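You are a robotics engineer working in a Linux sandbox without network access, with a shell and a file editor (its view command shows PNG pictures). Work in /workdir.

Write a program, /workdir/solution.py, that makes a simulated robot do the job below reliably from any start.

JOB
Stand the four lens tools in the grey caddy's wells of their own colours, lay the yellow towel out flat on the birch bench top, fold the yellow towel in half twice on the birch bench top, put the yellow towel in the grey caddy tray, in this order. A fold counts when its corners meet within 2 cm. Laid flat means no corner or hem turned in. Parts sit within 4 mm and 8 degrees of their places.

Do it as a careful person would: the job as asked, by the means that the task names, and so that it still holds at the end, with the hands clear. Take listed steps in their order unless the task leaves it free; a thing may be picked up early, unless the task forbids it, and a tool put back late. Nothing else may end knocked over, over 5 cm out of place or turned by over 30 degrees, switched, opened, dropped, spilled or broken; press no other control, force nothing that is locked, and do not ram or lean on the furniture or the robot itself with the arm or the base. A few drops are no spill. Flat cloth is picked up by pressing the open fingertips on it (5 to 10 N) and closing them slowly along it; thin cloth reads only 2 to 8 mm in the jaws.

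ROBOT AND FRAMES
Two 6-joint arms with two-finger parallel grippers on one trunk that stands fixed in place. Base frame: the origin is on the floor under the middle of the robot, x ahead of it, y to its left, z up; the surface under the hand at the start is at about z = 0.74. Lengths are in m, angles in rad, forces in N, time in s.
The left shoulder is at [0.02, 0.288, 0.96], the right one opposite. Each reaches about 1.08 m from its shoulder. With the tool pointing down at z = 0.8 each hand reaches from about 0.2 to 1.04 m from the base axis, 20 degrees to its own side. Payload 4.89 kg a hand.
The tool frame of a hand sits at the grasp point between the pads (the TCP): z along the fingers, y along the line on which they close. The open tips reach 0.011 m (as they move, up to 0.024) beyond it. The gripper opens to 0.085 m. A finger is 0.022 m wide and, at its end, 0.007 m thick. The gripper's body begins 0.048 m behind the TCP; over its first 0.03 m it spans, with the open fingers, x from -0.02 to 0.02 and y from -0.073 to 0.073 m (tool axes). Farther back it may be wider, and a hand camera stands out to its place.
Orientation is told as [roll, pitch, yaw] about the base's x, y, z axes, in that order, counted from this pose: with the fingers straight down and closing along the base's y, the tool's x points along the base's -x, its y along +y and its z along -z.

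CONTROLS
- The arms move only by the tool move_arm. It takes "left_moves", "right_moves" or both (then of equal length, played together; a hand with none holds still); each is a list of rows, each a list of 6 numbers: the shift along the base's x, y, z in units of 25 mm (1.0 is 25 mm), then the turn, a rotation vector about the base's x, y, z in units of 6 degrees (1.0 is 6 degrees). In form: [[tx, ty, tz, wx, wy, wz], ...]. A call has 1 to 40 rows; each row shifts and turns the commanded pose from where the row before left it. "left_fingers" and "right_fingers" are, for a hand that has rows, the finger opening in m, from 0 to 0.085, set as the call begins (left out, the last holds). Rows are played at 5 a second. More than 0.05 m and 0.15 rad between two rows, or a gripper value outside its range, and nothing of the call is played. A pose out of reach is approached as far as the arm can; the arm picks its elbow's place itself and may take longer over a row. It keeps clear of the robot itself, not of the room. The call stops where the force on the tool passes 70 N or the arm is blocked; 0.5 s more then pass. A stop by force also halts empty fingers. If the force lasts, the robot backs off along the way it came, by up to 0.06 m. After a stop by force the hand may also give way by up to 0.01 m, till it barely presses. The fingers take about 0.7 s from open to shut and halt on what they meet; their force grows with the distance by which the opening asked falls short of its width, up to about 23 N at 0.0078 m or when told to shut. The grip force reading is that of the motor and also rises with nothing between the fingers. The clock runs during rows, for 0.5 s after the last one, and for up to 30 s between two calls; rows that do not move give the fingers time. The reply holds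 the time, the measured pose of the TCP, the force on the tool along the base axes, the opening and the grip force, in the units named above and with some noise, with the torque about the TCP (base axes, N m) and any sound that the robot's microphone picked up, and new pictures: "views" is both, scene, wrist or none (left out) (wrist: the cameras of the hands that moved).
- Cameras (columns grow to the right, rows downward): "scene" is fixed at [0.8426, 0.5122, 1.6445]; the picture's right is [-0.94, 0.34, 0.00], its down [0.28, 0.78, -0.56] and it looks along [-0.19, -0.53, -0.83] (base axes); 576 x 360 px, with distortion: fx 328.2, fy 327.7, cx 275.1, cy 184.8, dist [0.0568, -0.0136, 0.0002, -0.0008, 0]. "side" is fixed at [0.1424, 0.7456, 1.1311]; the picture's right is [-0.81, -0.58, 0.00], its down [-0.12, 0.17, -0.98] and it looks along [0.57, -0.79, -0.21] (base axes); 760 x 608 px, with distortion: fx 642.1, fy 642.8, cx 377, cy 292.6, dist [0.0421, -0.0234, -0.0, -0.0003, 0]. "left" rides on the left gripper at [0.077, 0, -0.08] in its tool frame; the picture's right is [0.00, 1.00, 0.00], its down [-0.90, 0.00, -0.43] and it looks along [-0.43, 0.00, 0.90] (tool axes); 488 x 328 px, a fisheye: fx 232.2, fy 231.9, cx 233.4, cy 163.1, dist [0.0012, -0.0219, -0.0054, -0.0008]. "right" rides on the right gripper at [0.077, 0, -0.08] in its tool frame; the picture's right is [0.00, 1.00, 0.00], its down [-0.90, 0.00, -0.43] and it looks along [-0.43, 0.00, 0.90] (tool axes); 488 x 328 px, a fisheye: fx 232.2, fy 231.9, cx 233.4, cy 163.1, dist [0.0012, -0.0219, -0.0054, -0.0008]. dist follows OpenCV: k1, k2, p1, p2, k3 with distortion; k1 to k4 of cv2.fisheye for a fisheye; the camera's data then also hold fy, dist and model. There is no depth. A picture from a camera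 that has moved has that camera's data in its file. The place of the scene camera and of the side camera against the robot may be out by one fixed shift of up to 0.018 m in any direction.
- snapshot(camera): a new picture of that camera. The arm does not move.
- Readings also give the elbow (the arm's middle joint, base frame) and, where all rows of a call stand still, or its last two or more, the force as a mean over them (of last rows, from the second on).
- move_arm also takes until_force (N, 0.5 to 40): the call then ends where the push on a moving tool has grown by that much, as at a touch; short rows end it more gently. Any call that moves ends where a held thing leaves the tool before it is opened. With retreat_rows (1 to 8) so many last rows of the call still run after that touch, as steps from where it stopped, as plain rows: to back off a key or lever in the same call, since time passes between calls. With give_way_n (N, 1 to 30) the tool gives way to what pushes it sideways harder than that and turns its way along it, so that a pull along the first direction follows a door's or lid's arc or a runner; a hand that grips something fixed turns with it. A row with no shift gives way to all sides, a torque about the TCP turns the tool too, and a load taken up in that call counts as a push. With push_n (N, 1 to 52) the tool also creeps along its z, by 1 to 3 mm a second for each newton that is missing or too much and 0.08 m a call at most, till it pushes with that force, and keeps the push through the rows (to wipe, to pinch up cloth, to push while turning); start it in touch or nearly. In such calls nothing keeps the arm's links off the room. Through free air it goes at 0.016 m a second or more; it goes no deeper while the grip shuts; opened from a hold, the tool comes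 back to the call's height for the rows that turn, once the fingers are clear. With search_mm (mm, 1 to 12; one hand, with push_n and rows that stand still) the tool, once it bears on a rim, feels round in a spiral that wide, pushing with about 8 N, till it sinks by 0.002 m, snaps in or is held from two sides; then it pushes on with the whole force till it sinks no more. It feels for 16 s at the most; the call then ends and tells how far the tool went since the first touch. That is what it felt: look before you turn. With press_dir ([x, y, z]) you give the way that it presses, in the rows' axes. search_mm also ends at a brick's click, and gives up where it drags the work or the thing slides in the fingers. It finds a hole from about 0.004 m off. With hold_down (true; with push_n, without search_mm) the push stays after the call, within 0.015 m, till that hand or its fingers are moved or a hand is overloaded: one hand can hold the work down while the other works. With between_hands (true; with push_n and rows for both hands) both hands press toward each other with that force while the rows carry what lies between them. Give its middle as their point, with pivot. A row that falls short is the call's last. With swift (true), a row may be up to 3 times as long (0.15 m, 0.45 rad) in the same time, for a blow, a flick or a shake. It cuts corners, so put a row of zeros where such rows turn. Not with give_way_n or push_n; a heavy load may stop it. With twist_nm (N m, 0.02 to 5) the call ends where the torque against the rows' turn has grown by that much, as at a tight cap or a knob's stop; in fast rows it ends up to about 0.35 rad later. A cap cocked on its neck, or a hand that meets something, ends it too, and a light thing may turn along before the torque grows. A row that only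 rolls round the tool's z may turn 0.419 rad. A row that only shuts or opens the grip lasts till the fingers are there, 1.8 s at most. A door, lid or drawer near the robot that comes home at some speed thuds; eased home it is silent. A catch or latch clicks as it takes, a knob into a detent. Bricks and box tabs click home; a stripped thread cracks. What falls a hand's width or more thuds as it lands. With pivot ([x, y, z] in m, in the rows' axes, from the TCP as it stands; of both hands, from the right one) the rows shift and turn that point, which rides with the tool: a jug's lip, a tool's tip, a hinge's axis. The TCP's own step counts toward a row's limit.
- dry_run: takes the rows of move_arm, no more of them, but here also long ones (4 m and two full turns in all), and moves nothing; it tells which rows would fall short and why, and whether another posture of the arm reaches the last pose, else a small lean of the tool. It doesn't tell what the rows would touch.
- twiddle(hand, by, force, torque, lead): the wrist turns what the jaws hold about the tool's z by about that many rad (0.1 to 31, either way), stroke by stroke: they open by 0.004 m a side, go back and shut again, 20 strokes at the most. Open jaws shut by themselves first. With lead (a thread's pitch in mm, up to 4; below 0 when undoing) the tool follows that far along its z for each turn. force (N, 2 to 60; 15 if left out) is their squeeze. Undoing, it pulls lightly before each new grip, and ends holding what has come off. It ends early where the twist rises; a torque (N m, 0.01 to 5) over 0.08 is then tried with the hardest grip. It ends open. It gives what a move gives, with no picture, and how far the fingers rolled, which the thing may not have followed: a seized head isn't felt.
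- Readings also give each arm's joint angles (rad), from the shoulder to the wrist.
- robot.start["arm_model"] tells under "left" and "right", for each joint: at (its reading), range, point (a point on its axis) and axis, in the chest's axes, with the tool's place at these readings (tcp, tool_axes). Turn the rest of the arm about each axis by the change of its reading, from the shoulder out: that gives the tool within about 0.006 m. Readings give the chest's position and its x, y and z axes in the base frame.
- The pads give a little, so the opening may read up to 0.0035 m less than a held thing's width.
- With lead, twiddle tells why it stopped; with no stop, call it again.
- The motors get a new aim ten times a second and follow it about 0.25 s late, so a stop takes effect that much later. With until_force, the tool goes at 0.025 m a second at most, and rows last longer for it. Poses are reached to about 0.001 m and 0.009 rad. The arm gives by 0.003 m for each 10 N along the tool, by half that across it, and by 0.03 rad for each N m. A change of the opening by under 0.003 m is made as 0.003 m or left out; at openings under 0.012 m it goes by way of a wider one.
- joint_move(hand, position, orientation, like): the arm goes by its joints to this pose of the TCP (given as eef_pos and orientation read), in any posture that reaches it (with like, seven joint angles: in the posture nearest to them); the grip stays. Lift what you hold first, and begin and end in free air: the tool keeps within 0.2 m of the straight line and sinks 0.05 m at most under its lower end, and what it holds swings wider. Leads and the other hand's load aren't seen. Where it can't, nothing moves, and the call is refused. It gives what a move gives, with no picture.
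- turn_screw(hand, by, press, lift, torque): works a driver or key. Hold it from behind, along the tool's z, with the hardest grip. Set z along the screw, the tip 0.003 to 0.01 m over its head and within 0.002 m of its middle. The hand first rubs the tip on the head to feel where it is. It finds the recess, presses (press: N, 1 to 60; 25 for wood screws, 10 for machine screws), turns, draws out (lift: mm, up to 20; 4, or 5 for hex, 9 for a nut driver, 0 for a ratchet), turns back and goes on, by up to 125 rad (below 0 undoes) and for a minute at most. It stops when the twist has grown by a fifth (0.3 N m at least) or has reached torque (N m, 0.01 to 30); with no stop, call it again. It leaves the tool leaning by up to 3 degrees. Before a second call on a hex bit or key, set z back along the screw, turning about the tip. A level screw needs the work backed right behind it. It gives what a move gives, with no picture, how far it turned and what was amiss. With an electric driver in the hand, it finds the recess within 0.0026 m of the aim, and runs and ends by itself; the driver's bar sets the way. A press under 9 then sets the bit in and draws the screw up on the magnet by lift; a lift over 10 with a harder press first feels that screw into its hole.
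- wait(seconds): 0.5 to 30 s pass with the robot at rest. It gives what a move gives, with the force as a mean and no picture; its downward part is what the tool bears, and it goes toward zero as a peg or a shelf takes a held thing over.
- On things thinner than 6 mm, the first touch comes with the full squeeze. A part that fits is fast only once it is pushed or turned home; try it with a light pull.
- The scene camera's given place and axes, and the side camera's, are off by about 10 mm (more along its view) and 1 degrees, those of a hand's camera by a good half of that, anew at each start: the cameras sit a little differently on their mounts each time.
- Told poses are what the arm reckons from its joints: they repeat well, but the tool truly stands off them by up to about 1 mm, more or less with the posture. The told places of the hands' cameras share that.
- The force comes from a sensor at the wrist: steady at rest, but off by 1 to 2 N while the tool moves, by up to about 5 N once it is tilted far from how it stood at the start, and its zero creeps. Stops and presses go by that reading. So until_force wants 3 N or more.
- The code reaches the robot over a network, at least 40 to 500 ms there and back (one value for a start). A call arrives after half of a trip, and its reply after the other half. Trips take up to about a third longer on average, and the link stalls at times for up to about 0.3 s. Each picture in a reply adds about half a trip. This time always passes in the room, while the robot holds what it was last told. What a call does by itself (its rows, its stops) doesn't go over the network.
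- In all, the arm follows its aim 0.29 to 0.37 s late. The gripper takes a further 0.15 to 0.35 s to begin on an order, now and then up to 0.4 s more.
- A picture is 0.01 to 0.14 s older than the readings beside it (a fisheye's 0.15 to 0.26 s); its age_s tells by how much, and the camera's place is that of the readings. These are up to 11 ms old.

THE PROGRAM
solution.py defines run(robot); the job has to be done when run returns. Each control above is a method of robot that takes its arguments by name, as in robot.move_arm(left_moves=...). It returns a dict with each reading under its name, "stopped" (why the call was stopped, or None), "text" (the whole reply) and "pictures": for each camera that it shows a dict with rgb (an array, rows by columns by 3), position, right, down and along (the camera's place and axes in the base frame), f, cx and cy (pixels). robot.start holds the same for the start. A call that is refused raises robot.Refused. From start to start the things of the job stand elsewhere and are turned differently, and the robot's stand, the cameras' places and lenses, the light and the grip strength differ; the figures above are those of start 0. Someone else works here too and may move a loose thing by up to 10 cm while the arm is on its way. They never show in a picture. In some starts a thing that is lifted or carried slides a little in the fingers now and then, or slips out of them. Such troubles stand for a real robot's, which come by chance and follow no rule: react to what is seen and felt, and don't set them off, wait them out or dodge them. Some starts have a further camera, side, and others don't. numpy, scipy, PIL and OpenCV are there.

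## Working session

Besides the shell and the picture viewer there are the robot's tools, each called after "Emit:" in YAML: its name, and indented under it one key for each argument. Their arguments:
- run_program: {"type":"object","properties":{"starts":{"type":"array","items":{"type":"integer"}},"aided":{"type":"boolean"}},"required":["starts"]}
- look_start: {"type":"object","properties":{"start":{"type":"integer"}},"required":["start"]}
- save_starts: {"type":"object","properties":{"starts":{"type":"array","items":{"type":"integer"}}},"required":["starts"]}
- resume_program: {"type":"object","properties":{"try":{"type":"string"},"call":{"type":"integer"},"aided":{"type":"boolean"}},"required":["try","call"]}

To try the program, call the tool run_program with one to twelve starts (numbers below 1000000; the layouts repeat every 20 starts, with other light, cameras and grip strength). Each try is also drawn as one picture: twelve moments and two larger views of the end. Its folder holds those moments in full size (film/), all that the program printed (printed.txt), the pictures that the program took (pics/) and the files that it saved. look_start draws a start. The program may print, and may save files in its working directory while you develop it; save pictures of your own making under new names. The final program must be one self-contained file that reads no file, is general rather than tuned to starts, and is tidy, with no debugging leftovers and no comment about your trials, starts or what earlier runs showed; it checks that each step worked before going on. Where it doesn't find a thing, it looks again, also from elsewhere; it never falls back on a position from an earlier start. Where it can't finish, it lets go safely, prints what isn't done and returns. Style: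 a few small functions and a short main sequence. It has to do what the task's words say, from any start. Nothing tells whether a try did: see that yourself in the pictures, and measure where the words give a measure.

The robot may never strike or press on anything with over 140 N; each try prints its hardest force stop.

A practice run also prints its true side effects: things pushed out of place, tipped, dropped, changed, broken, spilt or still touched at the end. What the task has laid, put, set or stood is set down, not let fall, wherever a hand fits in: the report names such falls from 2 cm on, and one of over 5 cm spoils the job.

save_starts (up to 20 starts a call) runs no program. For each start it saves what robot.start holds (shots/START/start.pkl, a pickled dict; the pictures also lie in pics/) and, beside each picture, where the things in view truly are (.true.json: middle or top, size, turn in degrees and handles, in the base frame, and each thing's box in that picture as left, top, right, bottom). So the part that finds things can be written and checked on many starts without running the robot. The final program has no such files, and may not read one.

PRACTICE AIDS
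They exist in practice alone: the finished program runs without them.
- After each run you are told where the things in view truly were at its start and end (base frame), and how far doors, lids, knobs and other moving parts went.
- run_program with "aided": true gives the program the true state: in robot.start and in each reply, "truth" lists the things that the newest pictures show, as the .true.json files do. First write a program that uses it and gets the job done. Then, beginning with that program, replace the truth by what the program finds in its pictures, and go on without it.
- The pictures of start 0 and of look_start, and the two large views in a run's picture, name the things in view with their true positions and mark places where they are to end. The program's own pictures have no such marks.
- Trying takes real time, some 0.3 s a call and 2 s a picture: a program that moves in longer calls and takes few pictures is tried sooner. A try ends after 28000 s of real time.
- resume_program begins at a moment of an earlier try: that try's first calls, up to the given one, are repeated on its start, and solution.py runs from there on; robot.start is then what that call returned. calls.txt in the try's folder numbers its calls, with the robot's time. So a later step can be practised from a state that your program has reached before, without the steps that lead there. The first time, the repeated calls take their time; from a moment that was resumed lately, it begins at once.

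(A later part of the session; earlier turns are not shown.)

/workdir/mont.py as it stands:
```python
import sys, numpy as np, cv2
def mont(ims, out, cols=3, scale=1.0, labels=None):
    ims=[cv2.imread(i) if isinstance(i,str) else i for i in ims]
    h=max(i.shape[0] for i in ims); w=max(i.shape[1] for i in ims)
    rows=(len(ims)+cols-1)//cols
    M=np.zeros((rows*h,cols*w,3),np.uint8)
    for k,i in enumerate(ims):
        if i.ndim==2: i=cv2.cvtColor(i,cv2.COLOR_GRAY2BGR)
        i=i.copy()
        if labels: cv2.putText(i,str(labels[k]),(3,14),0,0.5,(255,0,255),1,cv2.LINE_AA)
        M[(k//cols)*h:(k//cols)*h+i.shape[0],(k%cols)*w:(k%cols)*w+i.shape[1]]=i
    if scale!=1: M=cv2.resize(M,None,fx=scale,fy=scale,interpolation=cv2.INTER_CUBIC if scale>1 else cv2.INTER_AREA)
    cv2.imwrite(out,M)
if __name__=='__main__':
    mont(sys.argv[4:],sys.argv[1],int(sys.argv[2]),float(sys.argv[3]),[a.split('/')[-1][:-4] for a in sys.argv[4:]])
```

View /tmp/a.png

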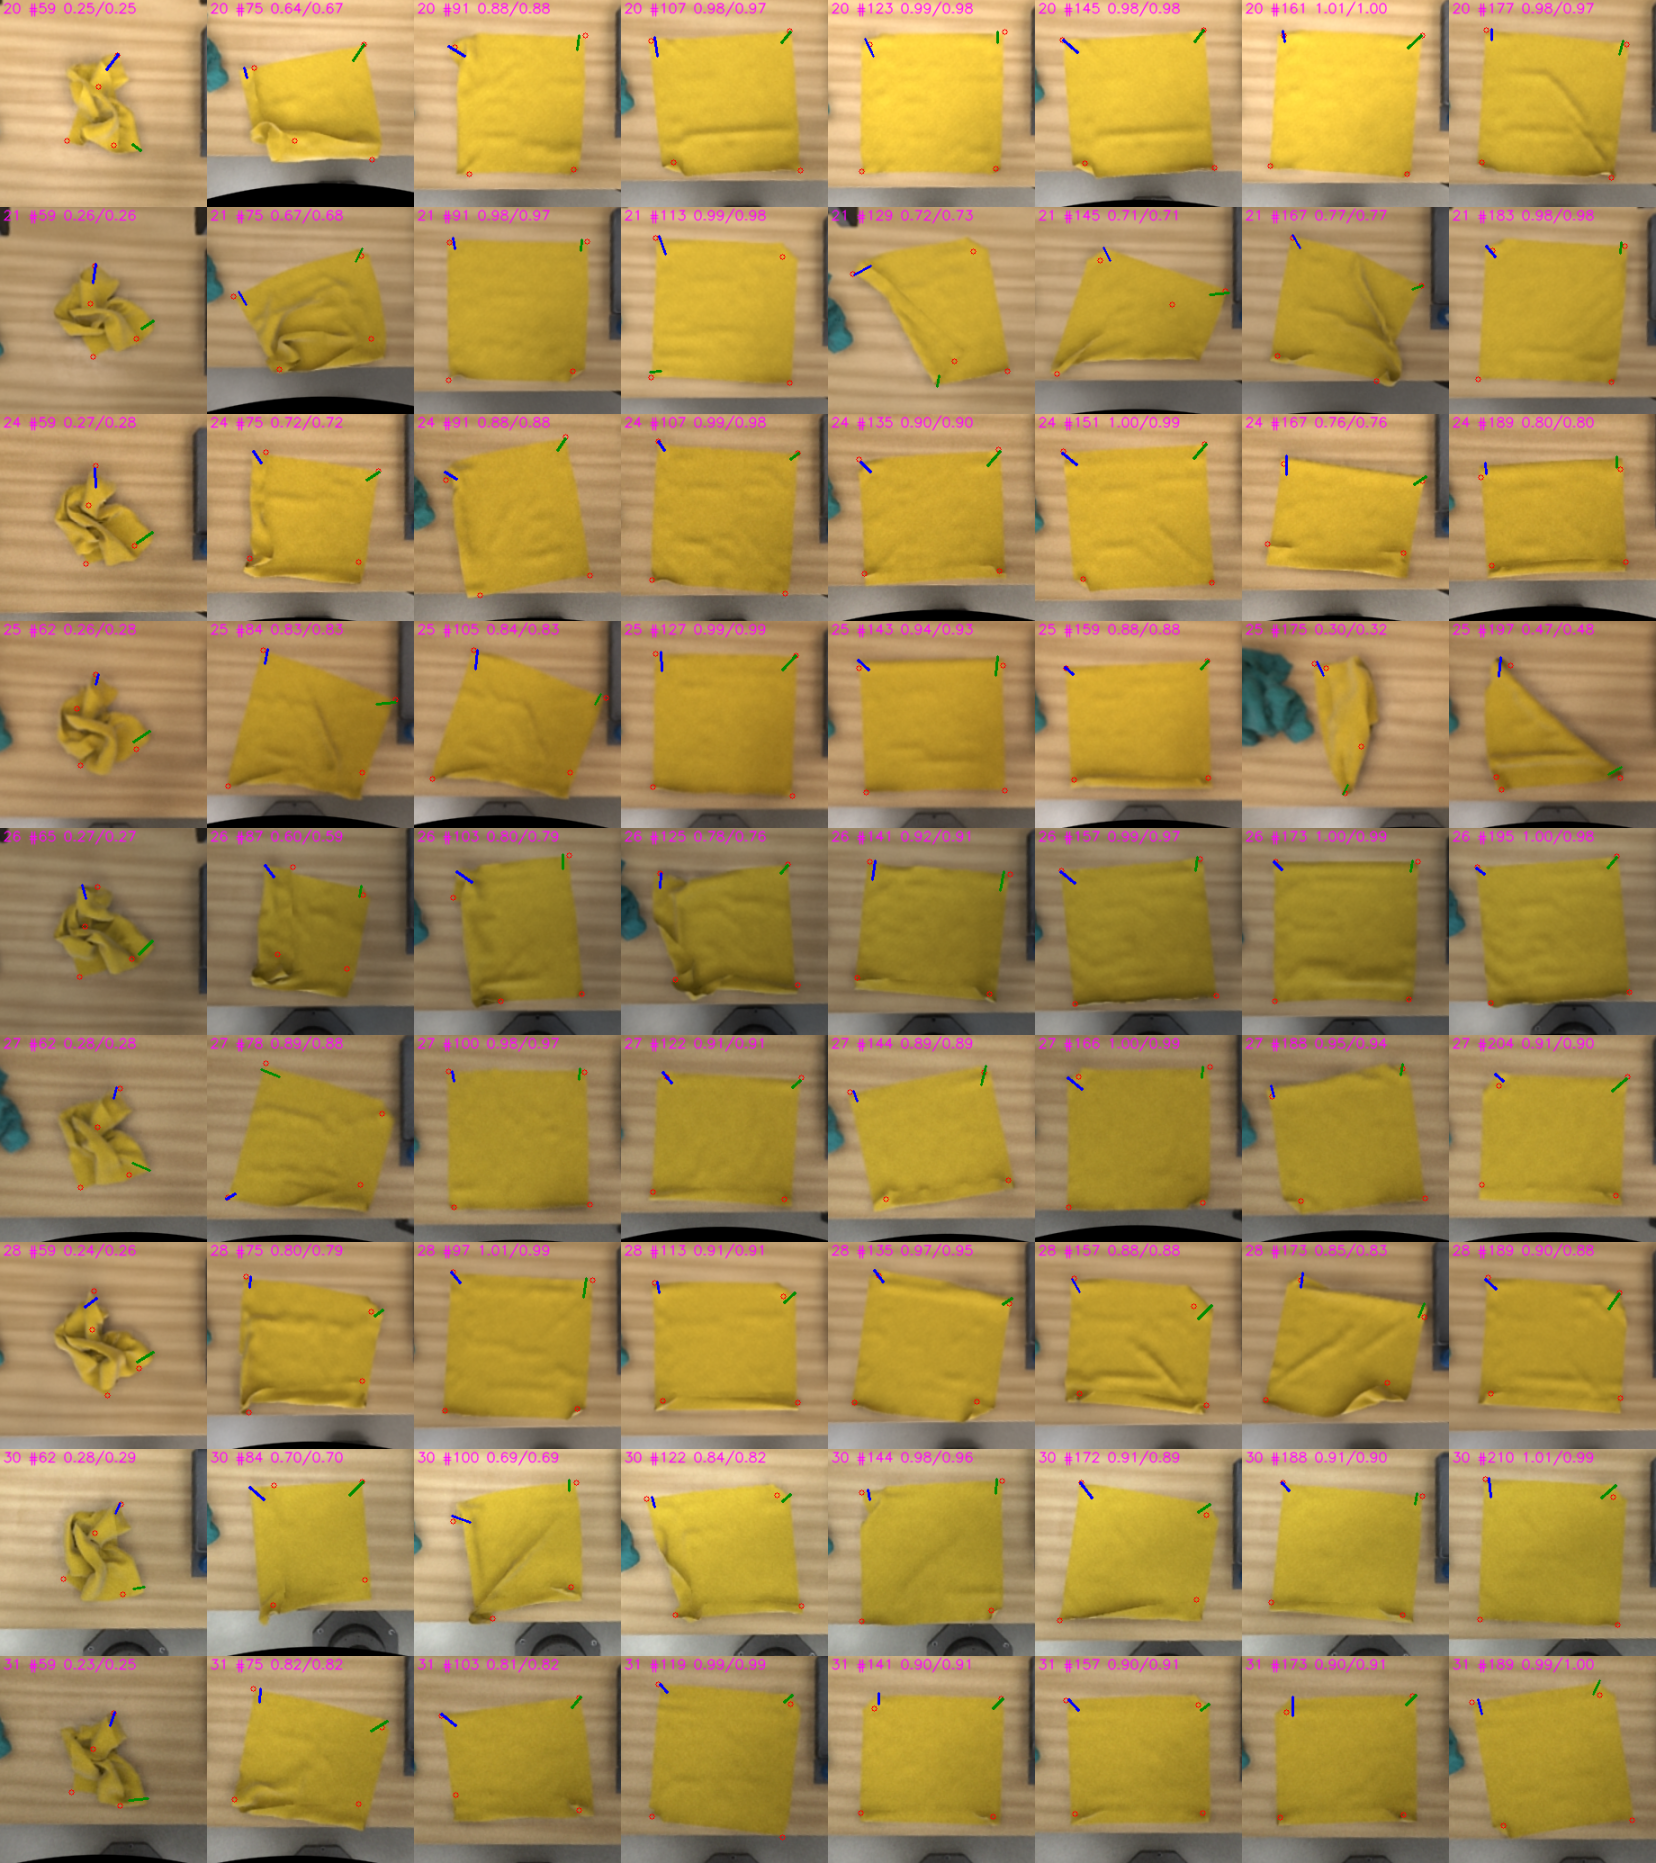

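```bash
cd /workdir/dev; cat > pstat.py <<'E'
import sys,pickle,glob,numpy as np,collections
def towel(st): return next((t for t in st.get('truth') or [] if t['name']=='yellow towel'),None)
rows=[]
for run in sorted(glob.glob('../runs/%s_start*'%sys.argv[1])):
    L=pickle.load(open(run+'/log.pkl','rb'))
    for i,e in enumerate(L):
        if e['tag']!='pinch': continue
        pics=[p for p in L[i:] if p['tag']=='pic']
        j=next((k for k in range(i+1,len(L)) if L[k]['tag'] in('plan',)),len(L))
        after=[p for p in L[i:j] if p['tag']=='pic']
        pre=[p for p in L[:i] if p['tag']=='pic' and towel(p['st'])][-1]
        for h,p in e['plans'].items():
            k=h=='right'; t0=towel(pre['st']); c0=np.array(t0['own_corners'])
            out=np.array([np.cos(np.radians(p['outward'])),np.sin(np.radians(p['outward']))])
            tip=p['xy']+out*p['opening']/2; ci=np.linalg.norm(c0[:,:2]-tip,axis=1).argmin()
            st=pics[1]['st']; w=st[h+'_gripper_width']; g=st[h+'_gripper_force']
            hang=next((q for q in after if q['st'][h+'_eef_pos'][2]>1.05 and q['st'][h+'_gripper_width']<0.02 and towel(q['st'])),None)
            r=dict(run=run[-2:],n=pics[1]['n'],h=h[0],att=e['attempt'],o=p['opening'],tilt=e['params']['tilt'][k],out=round(p['outward']%360),d=np.linalg.norm(c0[ci,:2]-tip)*1e3,gap=(tip-c0[ci,:2])@out*1e3,z0=(c0[ci,2]-.74)*1e3,cov=t0['lies_open'],w=w*1e3,g=g,rel=e['params']['release'][k],wipe=e['params']['wipe'][k])
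            if hang and w>0.001:
                r['hang']=np.round(1e3*(np.array(towel(hang['st'])['own_corners'][ci])-hang['st'][h+'_eef_pos'])).astype(int).tolist(); r['hw']=hang['st'][h+'_gripper_width']*1e3
                low=[q for q in after if q['n']>hang['n'] and q['st'][h+'_eef_pos'][2]<0.78]
                if low and towel(after[-1]['st']):
                    r['end']=np.round(1e3*(np.array(towel(after[-1]['st'])['own_corners'][ci])-[*low[0]['st'][h+'_eef_pos'][:2],0.74])).astype(int).tolist()
            rows.append(r)
pickle.dump(rows,open('/tmp/rows.pkl','wb'))
for key in ('o','tilt','att'):
    print(key,{v:'%d/%d'%(sum(r['w']>1 for r in rows if r[key]==v and (key=='att' or r['att']==0)),sum(r[key]==v and (key=='att' or r['att']==0) for r in rows)) for v in sorted({r[key] for r in rows})})
for r in sorted(rows,key=lambda r:(r['o'],r['tilt'])):
    if r['att']==0 and r['d']<22 and r['cov']>0.55: print('%(run)s #%(n)3d %(h)s o%(o).3f t%(tilt)d out%(out)3d gap%(gap)3.0f z%(z0)2.0f w%(w).1f/%(g)2.0f'%r,r.get('hang',''),'r%(rel).3f W%(wipe).2f'%r,r.get('end',''))
E
python3 pstat.py 008
```

```text
o {0.024: '28/60', 0.032: '37/55', 0.039: '0/0', 0.042: '46/61', 0.047: '0/0', 0.054: '0/0', 0.057: '0/0', 0.062: '0/0', 0.07200000000000001: '0/0'}
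tilt {0: '56/100', 2: '55/76'}
att {0: '111/176', 1: '29/65', 2: '3/36'}
20 #129 r o0.024 t0 out358 gap  5 z 1 w0.0/17  r0.012 W0.04 
20 #183 l o0.024 t0 out  2 gap  4 z 1 w2.1/21 [0, 13, -22] r0.012 W0.04 [-10, 7, 9]
21 # 97 r o0.024 t0 out355 gap  4 z 1 w0.0/24  r0.012 W0.00 
21 #173 r o0.024 t0 out290 gap  2 z 1 w2.0/33 [0, 2, -25] r0.025 W0.04 [-24, -4, 12]
21 #189 r o0.024 t0 out358 gap  7 z11 w0.0/26  r0.012 W0.00 
24 #113 l o0.024 t0 out 34 gap  4 z 8 w0.0/31  r0.012 W0.04 
24 #113 r o0.024 t0 out311 gap  4 z 7 w1.3/39 [0, 0, -14] r0.012 W0.04 [-30, 7, 25]
26 #179 l o0.024 t0 out 46 gap  2 z 1 w2.1/20 [0, -2, -25] r0.012 W0.04 [-64, 22, 13]
26 #179 r o0.024 t0 out354 gap  5 z 1 w0.0/16  r0.012 W0.00 
26 #201 l o0.024 t0 out 50 gap  2 z 1 w0.0/15  r0.025 W0.00 
27 # 84 l o0.024 t0 out121 gap  4 z 1 w0.0/17  r0.025 W0.04 
27 #106 r o0.024 t0 out357 gap -3 z21 w0.0/14  r0.012 W0.04 
27 #128 r o0.024 t0 out311 gap  1 z 1 w0.0/16  r0.012 W0.00 
27 #150 l o0.024 t0 out 18 gap  3 z 1 w0.0/17  r0.012 W0.04 
28 # 81 l o0.024 t0 out355 gap  5 z 4 w0.0/25  r0.025 W0.04 
30 #106 r o0.024 t0 out  4 gap  6 z 1 w0.0/20  r0.012 W0.00 
30 #128 l o0.024 t0 out 15 gap  4 z 1 w0.0/18  r0.012 W0.04 
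31 #125 l o0.024 t0 out 41 gap  2 z 1 w0.0/18  r0.012 W0.04 
20 #167 l o0.024 t2 out 12 gap 14 z 1 w2.4/21 [0, 5, -29] r0.025 W0.04 [-13, 13, 21]
21 # 97 l o0.024 t2 out 10 gap  9 z11 w1.7/33 [0, 4, -17] r0.025 W0.04 [-14, 14, 2]
21 #119 r o0.024 t2 out 95 gap  5 z 2 w1.2/33  r0.012 W0.04 
25 #111 r o0.024 t2 out334 gap  2 z 1 w0.0/15  r0.025 W0.04 
25 #165 l o0.024 t2 out 48 gap  2 z 1 w1.9/20 [0, -3, -25] r0.025 W0.04 [-31, -2, 17]
25 #165 r o0.024 t2 out317 gap  1 z 1 w1.1/21 [0, 3, -23] r0.012 W0.04 [246, 352, 10]
26 #131 r o0.024 t2 out317 gap  3 z 1 w2.1/20 [0, 1, -24] r0.012 W0.04 [-19, -3, 18]
27 #106 l o0.024 t2 out 10 gap  3 z 1 w0.0/17  r0.012 W0.04 
27 #172 r o0.024 t2 out358 gap  4 z 1 w0.0/16  r0.012 W0.00 
27 #194 r o0.024 t2 out352 gap 11 z15 w2.4/21 [0, 7, -9] r0.012 W0.04 [-14, 3, 21]
28 #119 l o0.024 t2 out 10 gap  5 z 1 w0.0/25  r0.025 W0.00 
28 #141 r o0.024 t2 out304 gap 11 z 1 w0.0/19  r0.025 W0.04 
30 #150 l o0.024 t2 out 10 gap  7 z 4 w1.6/25 [0, 8, -13] r0.025 W0.00 [-13, 7, 8]
30 #194 l o0.024 t2 out 42 gap  3 z 4 w1.6/25 [0, -2, -18] r0.025 W0.04 [-14, 7, 2]
30 #194 r o0.024 t2 out351 gap  5 z 1 w0.0/20  r0.025 W0.04 
31 #125 r o0.024 t2 out312 gap 15 z 1 w2.4/22 [7, -13, -30] r0.025 W0.04 [-21, -11, 3]
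31 #163 r o0.024 t2 out307 gap 17 z 1 w2.4/22 [5, 18, -27] r0.025 W0.04 [-11, 23, 3]
20 #151 r o0.032 t0 out322 gap  2 z 1 w2.1/21 [1, 0, -24] r0.012 W0.04 [-42, -3, 10]
20 #183 r o0.032 t0 out348 gap  8 z 1 w2.1/21 [1, -1, -24] r0.012 W0.04 [-25, -3, 13]
21 # 81 r o0.032 t0 out333 gap 16 z 1 w2.3/33 [0, -5, -24] r0.012 W0.04 [-14, -1, 16]
24 # 97 r o0.032 t0 out326 gap  1 z 1 w1.7/38 [0, 2, -24] r0.025 W0.04 [-57, -16, 2]
24 #173 r o0.032 t0 out305 gap 12 z 1 w0.0/32  r0.025 W0.04 
26 #109 r o0.032 t0 out358 gap  4 z 1 w0.0/16  r0.012 W0.04 
26 #131 l o0.032 t0 out357 gap -8 z27 w2.7/ 8 [0, 8, -26] r0.012 W0.00 [18, 10, 19]
26 #201 r o0.032 t0 out321 gap  2 z 1 w2.1/20 [1, 1, -25] r0.025 W0.04 [-1, -1, 28]
27 #128 l o0.032 t0 out 38 gap 15 z 1 w2.4/21 [0, 5, -25] r0.025 W0.04 [-20, -1, 2]
28 #103 l o0.032 t0 out 41 gap  5 z 1 w2.1/30 [0, -1, -24] r0.012 W0.00 [15, 7, 18]
28 #141 l o0.032 t0 out 38 gap 14 z 1 w2.3/30 [0, -2, -25] r0.025 W0.00 [8, 3, 13]
28 #163 l o0.032 t0 out 30 gap  2 z 1 w1.6/31 [0, -2, -34] r0.025 W0.00 [-10, -2, 16]
28 #179 l o0.032 t0 out351 gap 20 z 1 w9.6/31 [0, -4, -25] r0.025 W0.00 [21, -3, 2]
31 # 81 l o0.032 t0 out353 gap  5 z 1 w0.0/18  r0.025 W0.00 
31 #179 r o0.032 t0 out315 gap  4 z 9 w1.6/22 [-1, 2, -20] r0.012 W0.04 [-20, -13, 3]
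31 #195 l o0.032 t0 out 14 gap  5 z 5 w0.0/18  r0.012 W0.00 
20 # 97 r o0.032 t2 out355 gap  3 z 1 w2.1/20 [0, -12, -22] r0.025 W0.00 [-39, -3, 4]
20 #113 r o0.032 t2 out321 gap  3 z 1 w2.4/21 [0, 2, -24] r0.025 W0.00 [-22, -2, 11]
21 # 81 l o0.032 t2 out 30 gap  4 z 4 w1.7/33 [-8, 3, -37] r0.012 W0.04 [-34, -4, 8]
21 #173 l o0.032 t2 out 29 gap  5 z11 w2.0/33 [0, 6, -8] r0.012 W0.04 [-17, 12, 1]
21 #189 l o0.032 t2 out 42 gap 18 z 1 w2.3/33 [0, -11, -24] r0.012 W0.00 [2, -2, 3]
24 # 81 r o0.032 t2 out302 gap  1 z 1 w1.3/39 [0, 3, -22] r0.012 W0.04 [-22, 14, 1]
24 # 97 l o0.032 t2 out 60 gap 14 z 1 w2.6/ 6 [13, 11, -26] r0.025 W0.04 [-28, 20, 16]
24 #141 l o0.032 t2 out 44 gap -4 z 1 w2.0/39 [8, -4, -32] r0.012 W0.04 [-14, -7, 18]
25 # 90 l o0.032 t2 out349 gap  6 z 1 w0.0/16  r0.025 W0.00 
25 #149 l o0.032 t2 out 46 gap 12 z 1 w1.9/21 [0, 9, -24] r0.012 W0.04 [-18, 21, 9]
26 #163 r o0.032 t2 out350 gap  5 z 1 w2.1/20 [0, 4, -24] r0.025 W0.04 [-24, 1, 12]
28 #195 l o0.032 t2 out 47 gap  2 z 1 w1.6/31 [0, -3, -24] r0.012 W0.00 [19, 3, 26]
30 #150 r o0.032 t2 out357 gap  5 z 1 w0.8/24  r0.012 W0.00 
31 #109 r o0.032 t2 out321 gap  4 z 1 w2.0/22 [-1, 1, -24] r0.025 W0.04 [-65, -12, 1]
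31 #147 r o0.032 t2 out314 gap  3 z 1 w2.0/22 [-1, 1, -24] r0.025 W0.04 [-16, -12, 19]
31 #163 l o0.032 t2 out 44 gap  1 z 1 w2.0/22 [1, 0, -24] r0.012 W0.04 [-17, 15, 24]
20 # 97 l o0.042 t0 out 57 gap 15 z 1 w2.4/21 [0, 0, -25] r0.025 W0.04 [-20, -4, 6]
20 #129 l o0.042 t0 out 26 gap 17 z 1 w2.7/21 [0, -8, -14] r0.012 W0.04 [-45, -11, 3]
20 #151 l o0.042 t0 out 49 gap -1 z 1 w2.4/ 4 [1, -4, -25] r0.025 W0.04 [-24, 6, 13]
20 #167 r o0.042 t0 out312 gap  1 z 1 w2.4/ 9 [1, 3, -25] r0.025 W0.04 [-47, 8, 20]
21 #119 l o0.042 t0 out 20 gap  2 z 9 w2.9/ 8  r0.012 W0.04 
21 #135 l o0.042 t0 out118 gap  1 z 2 w2.3/10 [0, 18, -11] r0.012 W0.04 [-44, 6, 14]
21 #151 r o0.042 t0 out276 gap  3 z10 w0.0/23  r0.025 W0.04 
24 #157 l o0.042 t0 out 49 gap  2 z 6 w1.7/39 [1, 6, -10] r0.025 W0.00 [41, 11, 9]
25 #111 l o0.042 t0 out356 gap  4 z 1 w2.2/21 [1, 7, -25] r0.012 W0.04 [-15, 6, 16]
26 #147 l o0.042 t0 out354 gap  5 z 1 w2.4/20 [0, 12, -23] r0.012 W0.04 [-45, 8, 16]
26 #147 r o0.042 t0 out348 gap  4 z 1 w2.4/20 [0, -10, -25] r0.025 W0.04 [-26, -17, 13]
27 # 84 r o0.042 t0 out 69 gap  4 z 1 w2.4/21 [1, -12, -30] r0.025 W0.00 [-19, -11, 17]
27 #150 r o0.042 t0 out346 gap 17 z10 w2.8/21 [0, -1, -7] r0.025 W0.04 [-48, -9, 1]
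27 #210 r o0.042 t0 out310 gap  1 z 1 w2.0/21 [0, 5, -25] r0.012 W0.00 [-32, -10, 11]
28 #103 r o0.042 t0 out352 gap  3 z 2 w2.3/31 [1, -7, -25] r0.025 W0.00 [11, -3, 7]
28 #195 r o0.042 t0 out324 gap -1 z 1 w2.3/31 [12, -3, -30] r0.025 W0.04 [-14, -5, 3]
30 # 90 r o0.042 t0 out317 gap  2 z 1 w2.4/24 [7, 4, -30] r0.012 W0.00 [20, -1, 2]
30 #178 l o0.042 t0 out 37 gap  1 z 1 w2.4/ 8 [0, -6, -25] r0.012 W0.04 [12, 8, 7]
30 #216 l o0.042 t0 out  4 gap  4 z 1 w2.4/25 [0, 6, -25] r0.012 W0.04 [-25, 7, 11]
31 # 81 r o0.042 t0 out299 gap 17 z 1 w2.8/22 [-1, -4, -16] r0.025 W0.00 [13, 0, 9]
20 # 81 r o0.042 t2 out325 gap  3 z 1 w2.1/21 [1, 1, -24] r0.025 W0.00 [-17, -2, 11]
20 #113 l o0.042 t2 out  8 gap  6 z13 w2.4/21 [0, 10, -20] r0.012 W0.00 [-26, 10, 9]
24 #141 r o0.042 t2 out318 gap  3 z 3 w2.0/39 [0, 4, -22] r0.012 W0.00 [-24, -6, 10]
24 #157 r o0.042 t2 out319 gap  5 z 7 w2.3/39 [1, -2, -8] r0.025 W0.00 [20, -14, 8]
25 # 90 r o0.042 t2 out276 gap -0 z 1 w0.0/14  r0.012 W0.04 
25 #133 l o0.042 t2 out  1 gap  6 z 1 w2.2/22 [0, 10, -24] r0.025 W0.04 [-28, 14, 13]
25 #133 r o0.042 t2 out317 gap -0 z 1 w2.2/21 [0, 1, -21] r0.025 W0.04 [-26, -11, 3]
26 #163 l o0.042 t2 out 52 gap  1 z 1 w2.4/ 7 [1, 0, -25] r0.025 W0.04 [-27, 9, 8]
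27 #172 l o0.042 t2 out 51 gap 17 z 1 w2.4/21 [1, -17, -30] r0.025 W0.04 [-31, -11, 10]
30 #106 l o0.042 t2 out 71 gap  9 z 2 w3.2/26 [-1, 9, -20] r0.025 W0.04 [-15, 15, 12]
31 #109 l o0.042 t2 out 51 gap  6 z14 w3.6/ 2 [1, -3, -14] r0.025 W0.00 [-20, -1, 13]
```

```bash
cd /workdir/dev; sed -n '/^#143/,/^#159/p' ../runs/008_start25/dbg.txt | cut -c1-200 | grep -v "^ROUND"; sed -n '/^#59 /,/^#68 /p' ../runs/008_start23/dbg.txt | cut -c1-290 | grep -v "^ROUND"; grep -n "70" ../runs/008_start25/dbg.txt | grep stopped | cut -c1-330 | grep -v until_force
```

```text
#143 t=317.8 r=1027 14 L [0.6703, -0.0047, 1.1691] [0, 6, 0] F[0.7, -0.8, -0.8] w0.0851/0 R [0.5103, -0.3848, 1.02] [0, 0, 0] F[0.2, 0.6, -0.2] w0.0851/0 {'views': 'wrist', 'left_fingers': 0.085, 'rig
#144 t=322.1 r=1034 15 L [0.7799, 0.1569, 0.8139] [-2, 0, -44] F[1.2, -1.0, -0.5] w0.0318/0 R [0.7775, -0.1392, 0.814] [0, 0, 85] F[0.4, 0.2, 0.4] w0.0425/0 {'views': 'wrist', 'left_fingers': 0.032, '
   edge [-0.001, -0.001] 0.8150656178132988
   edge [-0.001, 0.001] 0.7662437686015782
#145 t=323.8 r=1039 3 L [0.7783, 0.156, 0.771] [-2, 0, -44] F[0.9, -0.3, -0.3] w0.0318/0 R [0.7771, -0.1384, 0.7701] [0, 0, 86] F[-0.3, 0.6, -0.2] w0.0425/0 {'views': 'wrist'} stops so far: 1, the har
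      towel [[0.773, 0.166, 0.741], [0.497, 0.151, 0.753], [0.501, -0.157, 0.743], [0.779, -0.153, 0.741]] 0.754 0.93
#146 t=325.4 r=1044 3 L [0.7787, 0.1561, 0.7647] [-2, 0, -44] F[-0.2, 0.9, 4.6] w0.0326/0 R [0.7771, -0.1384, 0.7635] [0, 0, 86] F[-0.2, 0.2, 4.1] w0.0429/0 {'push_n': 7, 'press_dir': [0, 0, -1]} stop
#147 t=328.5 r=1060 3 L [0.7784, 0.1549, 0.766] [-2, -1, -43] F[0.7, -2.4, 6.3] w0.0022/21 R [0.777, -0.1367, 0.7656] [0, 0, 86] F[-1.8, 2.7, 7.7] w0.0030/21 {'push_n': 7, 'press_dir': [0, 0, -1], 'le
#148 t=329.7 r=1068 2 L [0.778, 0.1561, 0.7738] [-2, 0, -44] F[0.1, -1.3, -0.8] w0.0019/21 R [0.7769, -0.1387, 0.7733] [0, 0, 86] F[0.0, 1.1, -0.2] w0.0030/21 {} stops so far: 1, the hardest at 70 N
#149 t=331.0 r=1075 2 L [0.7779, 0.1561, 0.7738] [-2, 0, -44] F[0.2, -1.6, -0.8] w0.0019/21 R [0.7769, -0.1387, 0.7734] [0, 0, 86] F[0.1, 1.1, -0.4] w0.0030/21 {'views': 'wrist', 'left_fingers': 0.0, 
      towel [[0.77, 0.163, 0.75], [0.512, 0.151, 0.753], [0.525, -0.16, 0.744], [0.778, -0.13, 0.748]] 0.765 0.87
PINCH 0 left o0.032 t2 w0.0019/21 right o0.042 t0 w0.0030/21
#150 t=333.4 r=1088 6 L [0.7188, 0.1434, 0.9234] [0, 0, -90] F[0.9, -0.5, -0.4] w0.0019/21 R [0.7179, -0.1402, 0.9241] [0, 1, 90] F[-0.2, 1.2, -0.2] w0.0030/21 {} stops so far: 1, the hardest at 70 N
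#151 t=335.4 r=1101 5 L [0.6297, 0.1367, 1.1138] [0, 0, -90] F[-0.3, -0.9, 0.4] w0.0019/21 R [0.6298, -0.146, 1.1147] [0, 0, 90] F[-0.5, 1.1, -0.1] w0.0030/21 {'views': 'wrist'} stops so far: 1, the h
      towel [[0.63, 0.146, 1.09], [0.576, 0.157, 0.834], [0.564, -0.142, 0.834], [0.63, -0.138, 1.09]] 1.107 0.18
#152 t=337.1 r=1111 14 L [0.6303, 0.1424, 1.1141] [0, 0, -90] F[1.4, -2.3, -0.7] w0.0019/21 R [0.6298, -0.1514, 1.114] [0, 0, 90] F[-0.4, 2.1, -0.5] w0.0030/21 {'views': 'both', 'until_force': 3} stop
      towel [[0.631, 0.152, 1.09], [0.616, 0.159, 0.826], [0.628, -0.152, 0.824], [0.63, -0.143, 1.089]] 1.106 0.09
   far 0.21 half 0.1439
#153 t=339.8 r=1123 8 L [0.8653, 0.1396, 1.0957] [9, 0, -90] F[-0.3, -1.4, -0.4] w0.0019/21 R [0.866, -0.1496, 1.096] [-9, 0, 90] F[-0.1, 0.6, -0.4] w0.0030/21 {} stops so far: 1, the hardest at 70 N
#154 t=343.8 r=1143 15 L [0.56, 0.1395, 0.8049] [0, 0, -90] F[1.2, -1.6, -0.2] w0.0019/21 R [0.5602, -0.1496, 0.8034] [0, 0, 90] F[0.3, 1.0, 0.1] w0.0030/21 {} stops so far: 1, the hardest at 70 N
#155 t=345.4 r=1153 4 L [0.5248, 0.1384, 0.7692] [0, 0, -90] F[1.1, -0.6, 1.1] w0.0019/20 R [0.5256, -0.149, 0.7716] [0, 0, 90] F[0.8, -0.1, 5.0] w0.0033/21 {'views': 'wrist'} stops so far: 1, the har
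      towel [[0.525, 0.148, 0.745], [0.766, 0.151, 0.741], [0.785, -0.159, 0.741], [0.526, -0.14, 0.747]] 0.763 0.85
#156 t=348.6 r=1168 1 L [0.5249, 0.1391, 0.7686] [0, 0, -90] F[0.3, -0.7, 1.2] w0.0118/0 R [0.5261, -0.1485, 0.7737] [0, 0, 90] F[0.2, 0.3, 0.0] w0.0252/0 {'views': 'wrist', 'left_fingers': 0.012, 'ri
      towel [[0.527, 0.145, 0.745], [0.766, 0.15, 0.741], [0.783, -0.16, 0.741], [0.531, -0.141, 0.743]] 0.765 0.85
#157 t=350.7 r=1175 4 L [0.4844, 0.139, 0.7686] [0, 0, -90] F[1.0, -0.8, 0.9] w0.0126/0 R [0.4849, -0.1487, 0.769] [0, 0, 90] F[0.7, 0.4, 0.1] w0.0252/0 {} stops so far: 1, the hardest at 70 N
#158 t=352.1 r=1182 3 L [0.4848, 0.1393, 0.8701] [0, 0, -90] F[1.0, -0.6, -0.9] w0.0118/0 R [0.4854, -0.149, 0.87] [0, 0, 90] F[-0.1, 0.1, -0.3] w0.0252/0 {'views': 'wrist'} stops so far: 1, the harde
      towel [[0.507, 0.159, 0.749], [0.756, 0.176, 0.741], [0.771, -0.138, 0.741], [0.511, -0.139, 0.745]] 0.764 0.88
#159 t=356.0 r=1188 14 L [0.6694, -0.0056, 1.1688] [0, 6, 0] F[0.5, 0.7, -1.3] w0.0851/0 R [0.5102, -0.3852, 1.0201] [0, 0, 0] F[0.2, 0.5, -0.6] w0.0851/0 {'views': 'wrist', 'left_fingers': 0.085, 'ri
#59 t=116.2 r=230 1 R [0.6529, -0.1242, 0.8357] [0, 0, -45] F[0.0, -0.7, -0.7] w0.0391/20 {}
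#60 t=117.4 r=234 8 R [0.6533, -0.1242, 0.8329] [0, 0, -45] F[0.4, -0.7, 0.2] w0.0391/20 {'views': 'wrist', 'until_force': 4} stopped in row 3 (right hand): the force on the tool changed by as much as was asked; the commanded pose now l
   peck (-1, 0) 0.0229 [0.05, -0.01, 0.01]
#61 t=118.4 r=236 1 R [0.6528, -0.1239, 0.8368] [0, 0, -45] F[-0.1, -0.5, -0.6] w0.0391/20 {}
#62 t=119.3 r=237 1 R [0.6566, -0.1269, 0.8365] [0, 0, -45] F[-0.3, -0.4, -0.6] w0.0391/20 {}
#63 t=121.7 r=243 8 R [0.6568, -0.1269, 0.8111] [0, 0, -45] F[-0.5, -0.1, 0.9] w0.0391/20 {'views': 'wrist', 'until_force': 4} stopped in row 8 (right hand): the force on the tool changed by as much as was asked; the commanded pose now l
   peck (1, 0) 0.0011 [0.02, -0.05, 0.01]
#64 t=123.1 r=246 1 R [0.6568, -0.1269, 0.8111] [0, 0, -45] F[-0.2, -0.1, 0.4] w0.0580/0 {'right_fingers': 0.058}
#65 t=124.6 r=250 4 R [0.6541, -0.1253, 0.885] [0, 0, -45] F[-0.4, -0.3, -0.2] w0.0580/0 {'views': 'wrist'}
#66 t=127.4 r=253 10 R [0.5002, -0.4796, 1.0095] [0, 0, 0] F[-0.3, -0.4, -0.1] w0.0580/0 {}
#67 t=130.5 r=259 12 L [0.7469, 0.1903, 1.1681] [0, 9, 0] F[0.3, -0.4, 0.2] w0.0853/0 R [0.5654, -0.2498, 1.0199] [0, 0, 0] F[-0.3, -0.3, -0.4] w0.0853/0 {'views': 'wrist', 'left_fingers': 0.085, 'right_fingers': 0.085}
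spot [0.71, 0.19] [0.0552, 0.3393]
#68 t=132.0 r=264 3 L [0.7429, 0.1899, 1.1679] [0, 9, 0] F[0.2, 0.6, 0.3] w0.0853/0 R [0.5597, -0.2502, 1.0199] [0, 0, 0] F[-0.1, 0.2, 0.1] w0.0853/0 {'views': 'wrist', 'left_fingers': 0.085, 'right_fingers': 0.085}
132:#86 t=194.1 r=516 3 L [0.7735, 0.0631, 0.7766] [-2, 0, -102] F[0.4, -0.6, -1.3] w0.0326/0 R [0.6664, -0.2037, 0.7827] [1, 0, 6] F[-1.7, 0.7, 4.9] w0.0422/0 {'views': 'wrist'} stops so far: 1, the hardest at 70 N stopped in row 3 (right hand): the force on the tool passed its limit at 70 N (the readings are from after the
168:#110 t=244.8 r=711 2 L [0.7692, 0.0603, 0.7734] [0, 0, -94] F[0.2, -0.7, -1.1] w0.0022/21 R [0.6775, -0.2096, 0.7733] [2, 0, 64] F[0.4, 0.1, -0.4] w0.0000/15 {} stops so far: 1, the hardest at 70 N stopped in row 2 (right hand): the held thing left the tool; the commanded pose is now the measured one
287:#180 t=402.8 r=1370 2 L [0.7718, 0.2038, 0.7746] [0, 0, -64] F[0.7, -0.3, -0.5] w0.0000/16 R [0.5013, 0.1496, 0.7737] [0, 0, 61] F[0.1, -0.1, -1.0] w0.0015/21 {} stops so far: 1, the hardest at 70 N stopped in row 2 (left hand): the held thing left the tool; the commanded pose is now the measured one
296:#185 t=411.1 r=1413 3 L [0.7669, 0.2019, 0.7667] [-1, 0, -64] F[-3.7, -1.3, 1.5] w0.0033/21 {'push_n': 7, 'press_dir': [0, 0, -1], 'left_fingers': 0.0} stops so far: 1, the hardest at 70 N stopped in row 1 (left hand): the held thing left the tool; the commanded pose is now the measured one
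```

```bash
cd /workdir/dev; python3 - <<'E'
import sys,pickle; sys.path.insert(0,'..')
from mont import *
ims=[];lab=[]
for run,n0,h in [(25,133,'left'),(25,133,'right'),(26,147,'left'),(20,167,'right'),(30,90,'right'),(28,103,'right'),(31,147,'right'),(25,165,'left')]:
    L=[e for e in pickle.load(open(f'../runs/008_start{run}/log.pkl','rb')) if e['tag']=='pic' and e['n']>=n0-4 and h in e['st']['pictures']]
    sel=[L[0],L[1]]; k=next(i for i,e in enumerate(L) if i>2 and e['st'][h+'_eef_pos'][2]<0.78 and e['st'][h+'_eef_pos'][0]<0.7)
    sel+=[L[k-1],L[k],L[k+1],L[k+2]]
    for e in sel:
        im=e['st']['pictures'][h]['rgb'][...,::-1][110:260,140:330]; im=(255*(im/255.)**0.8).astype(np.uint8)
        ims.append(cv2.resize(im,None,fx=1.4,fy=1.4,interpolation=cv2.INTER_CUBIC)); lab.append(f"{run} #{e['n']} {h[0]}")
mont(ims,'/tmp/a.png',6,1,lab)
E
```

```text
(no output)
```

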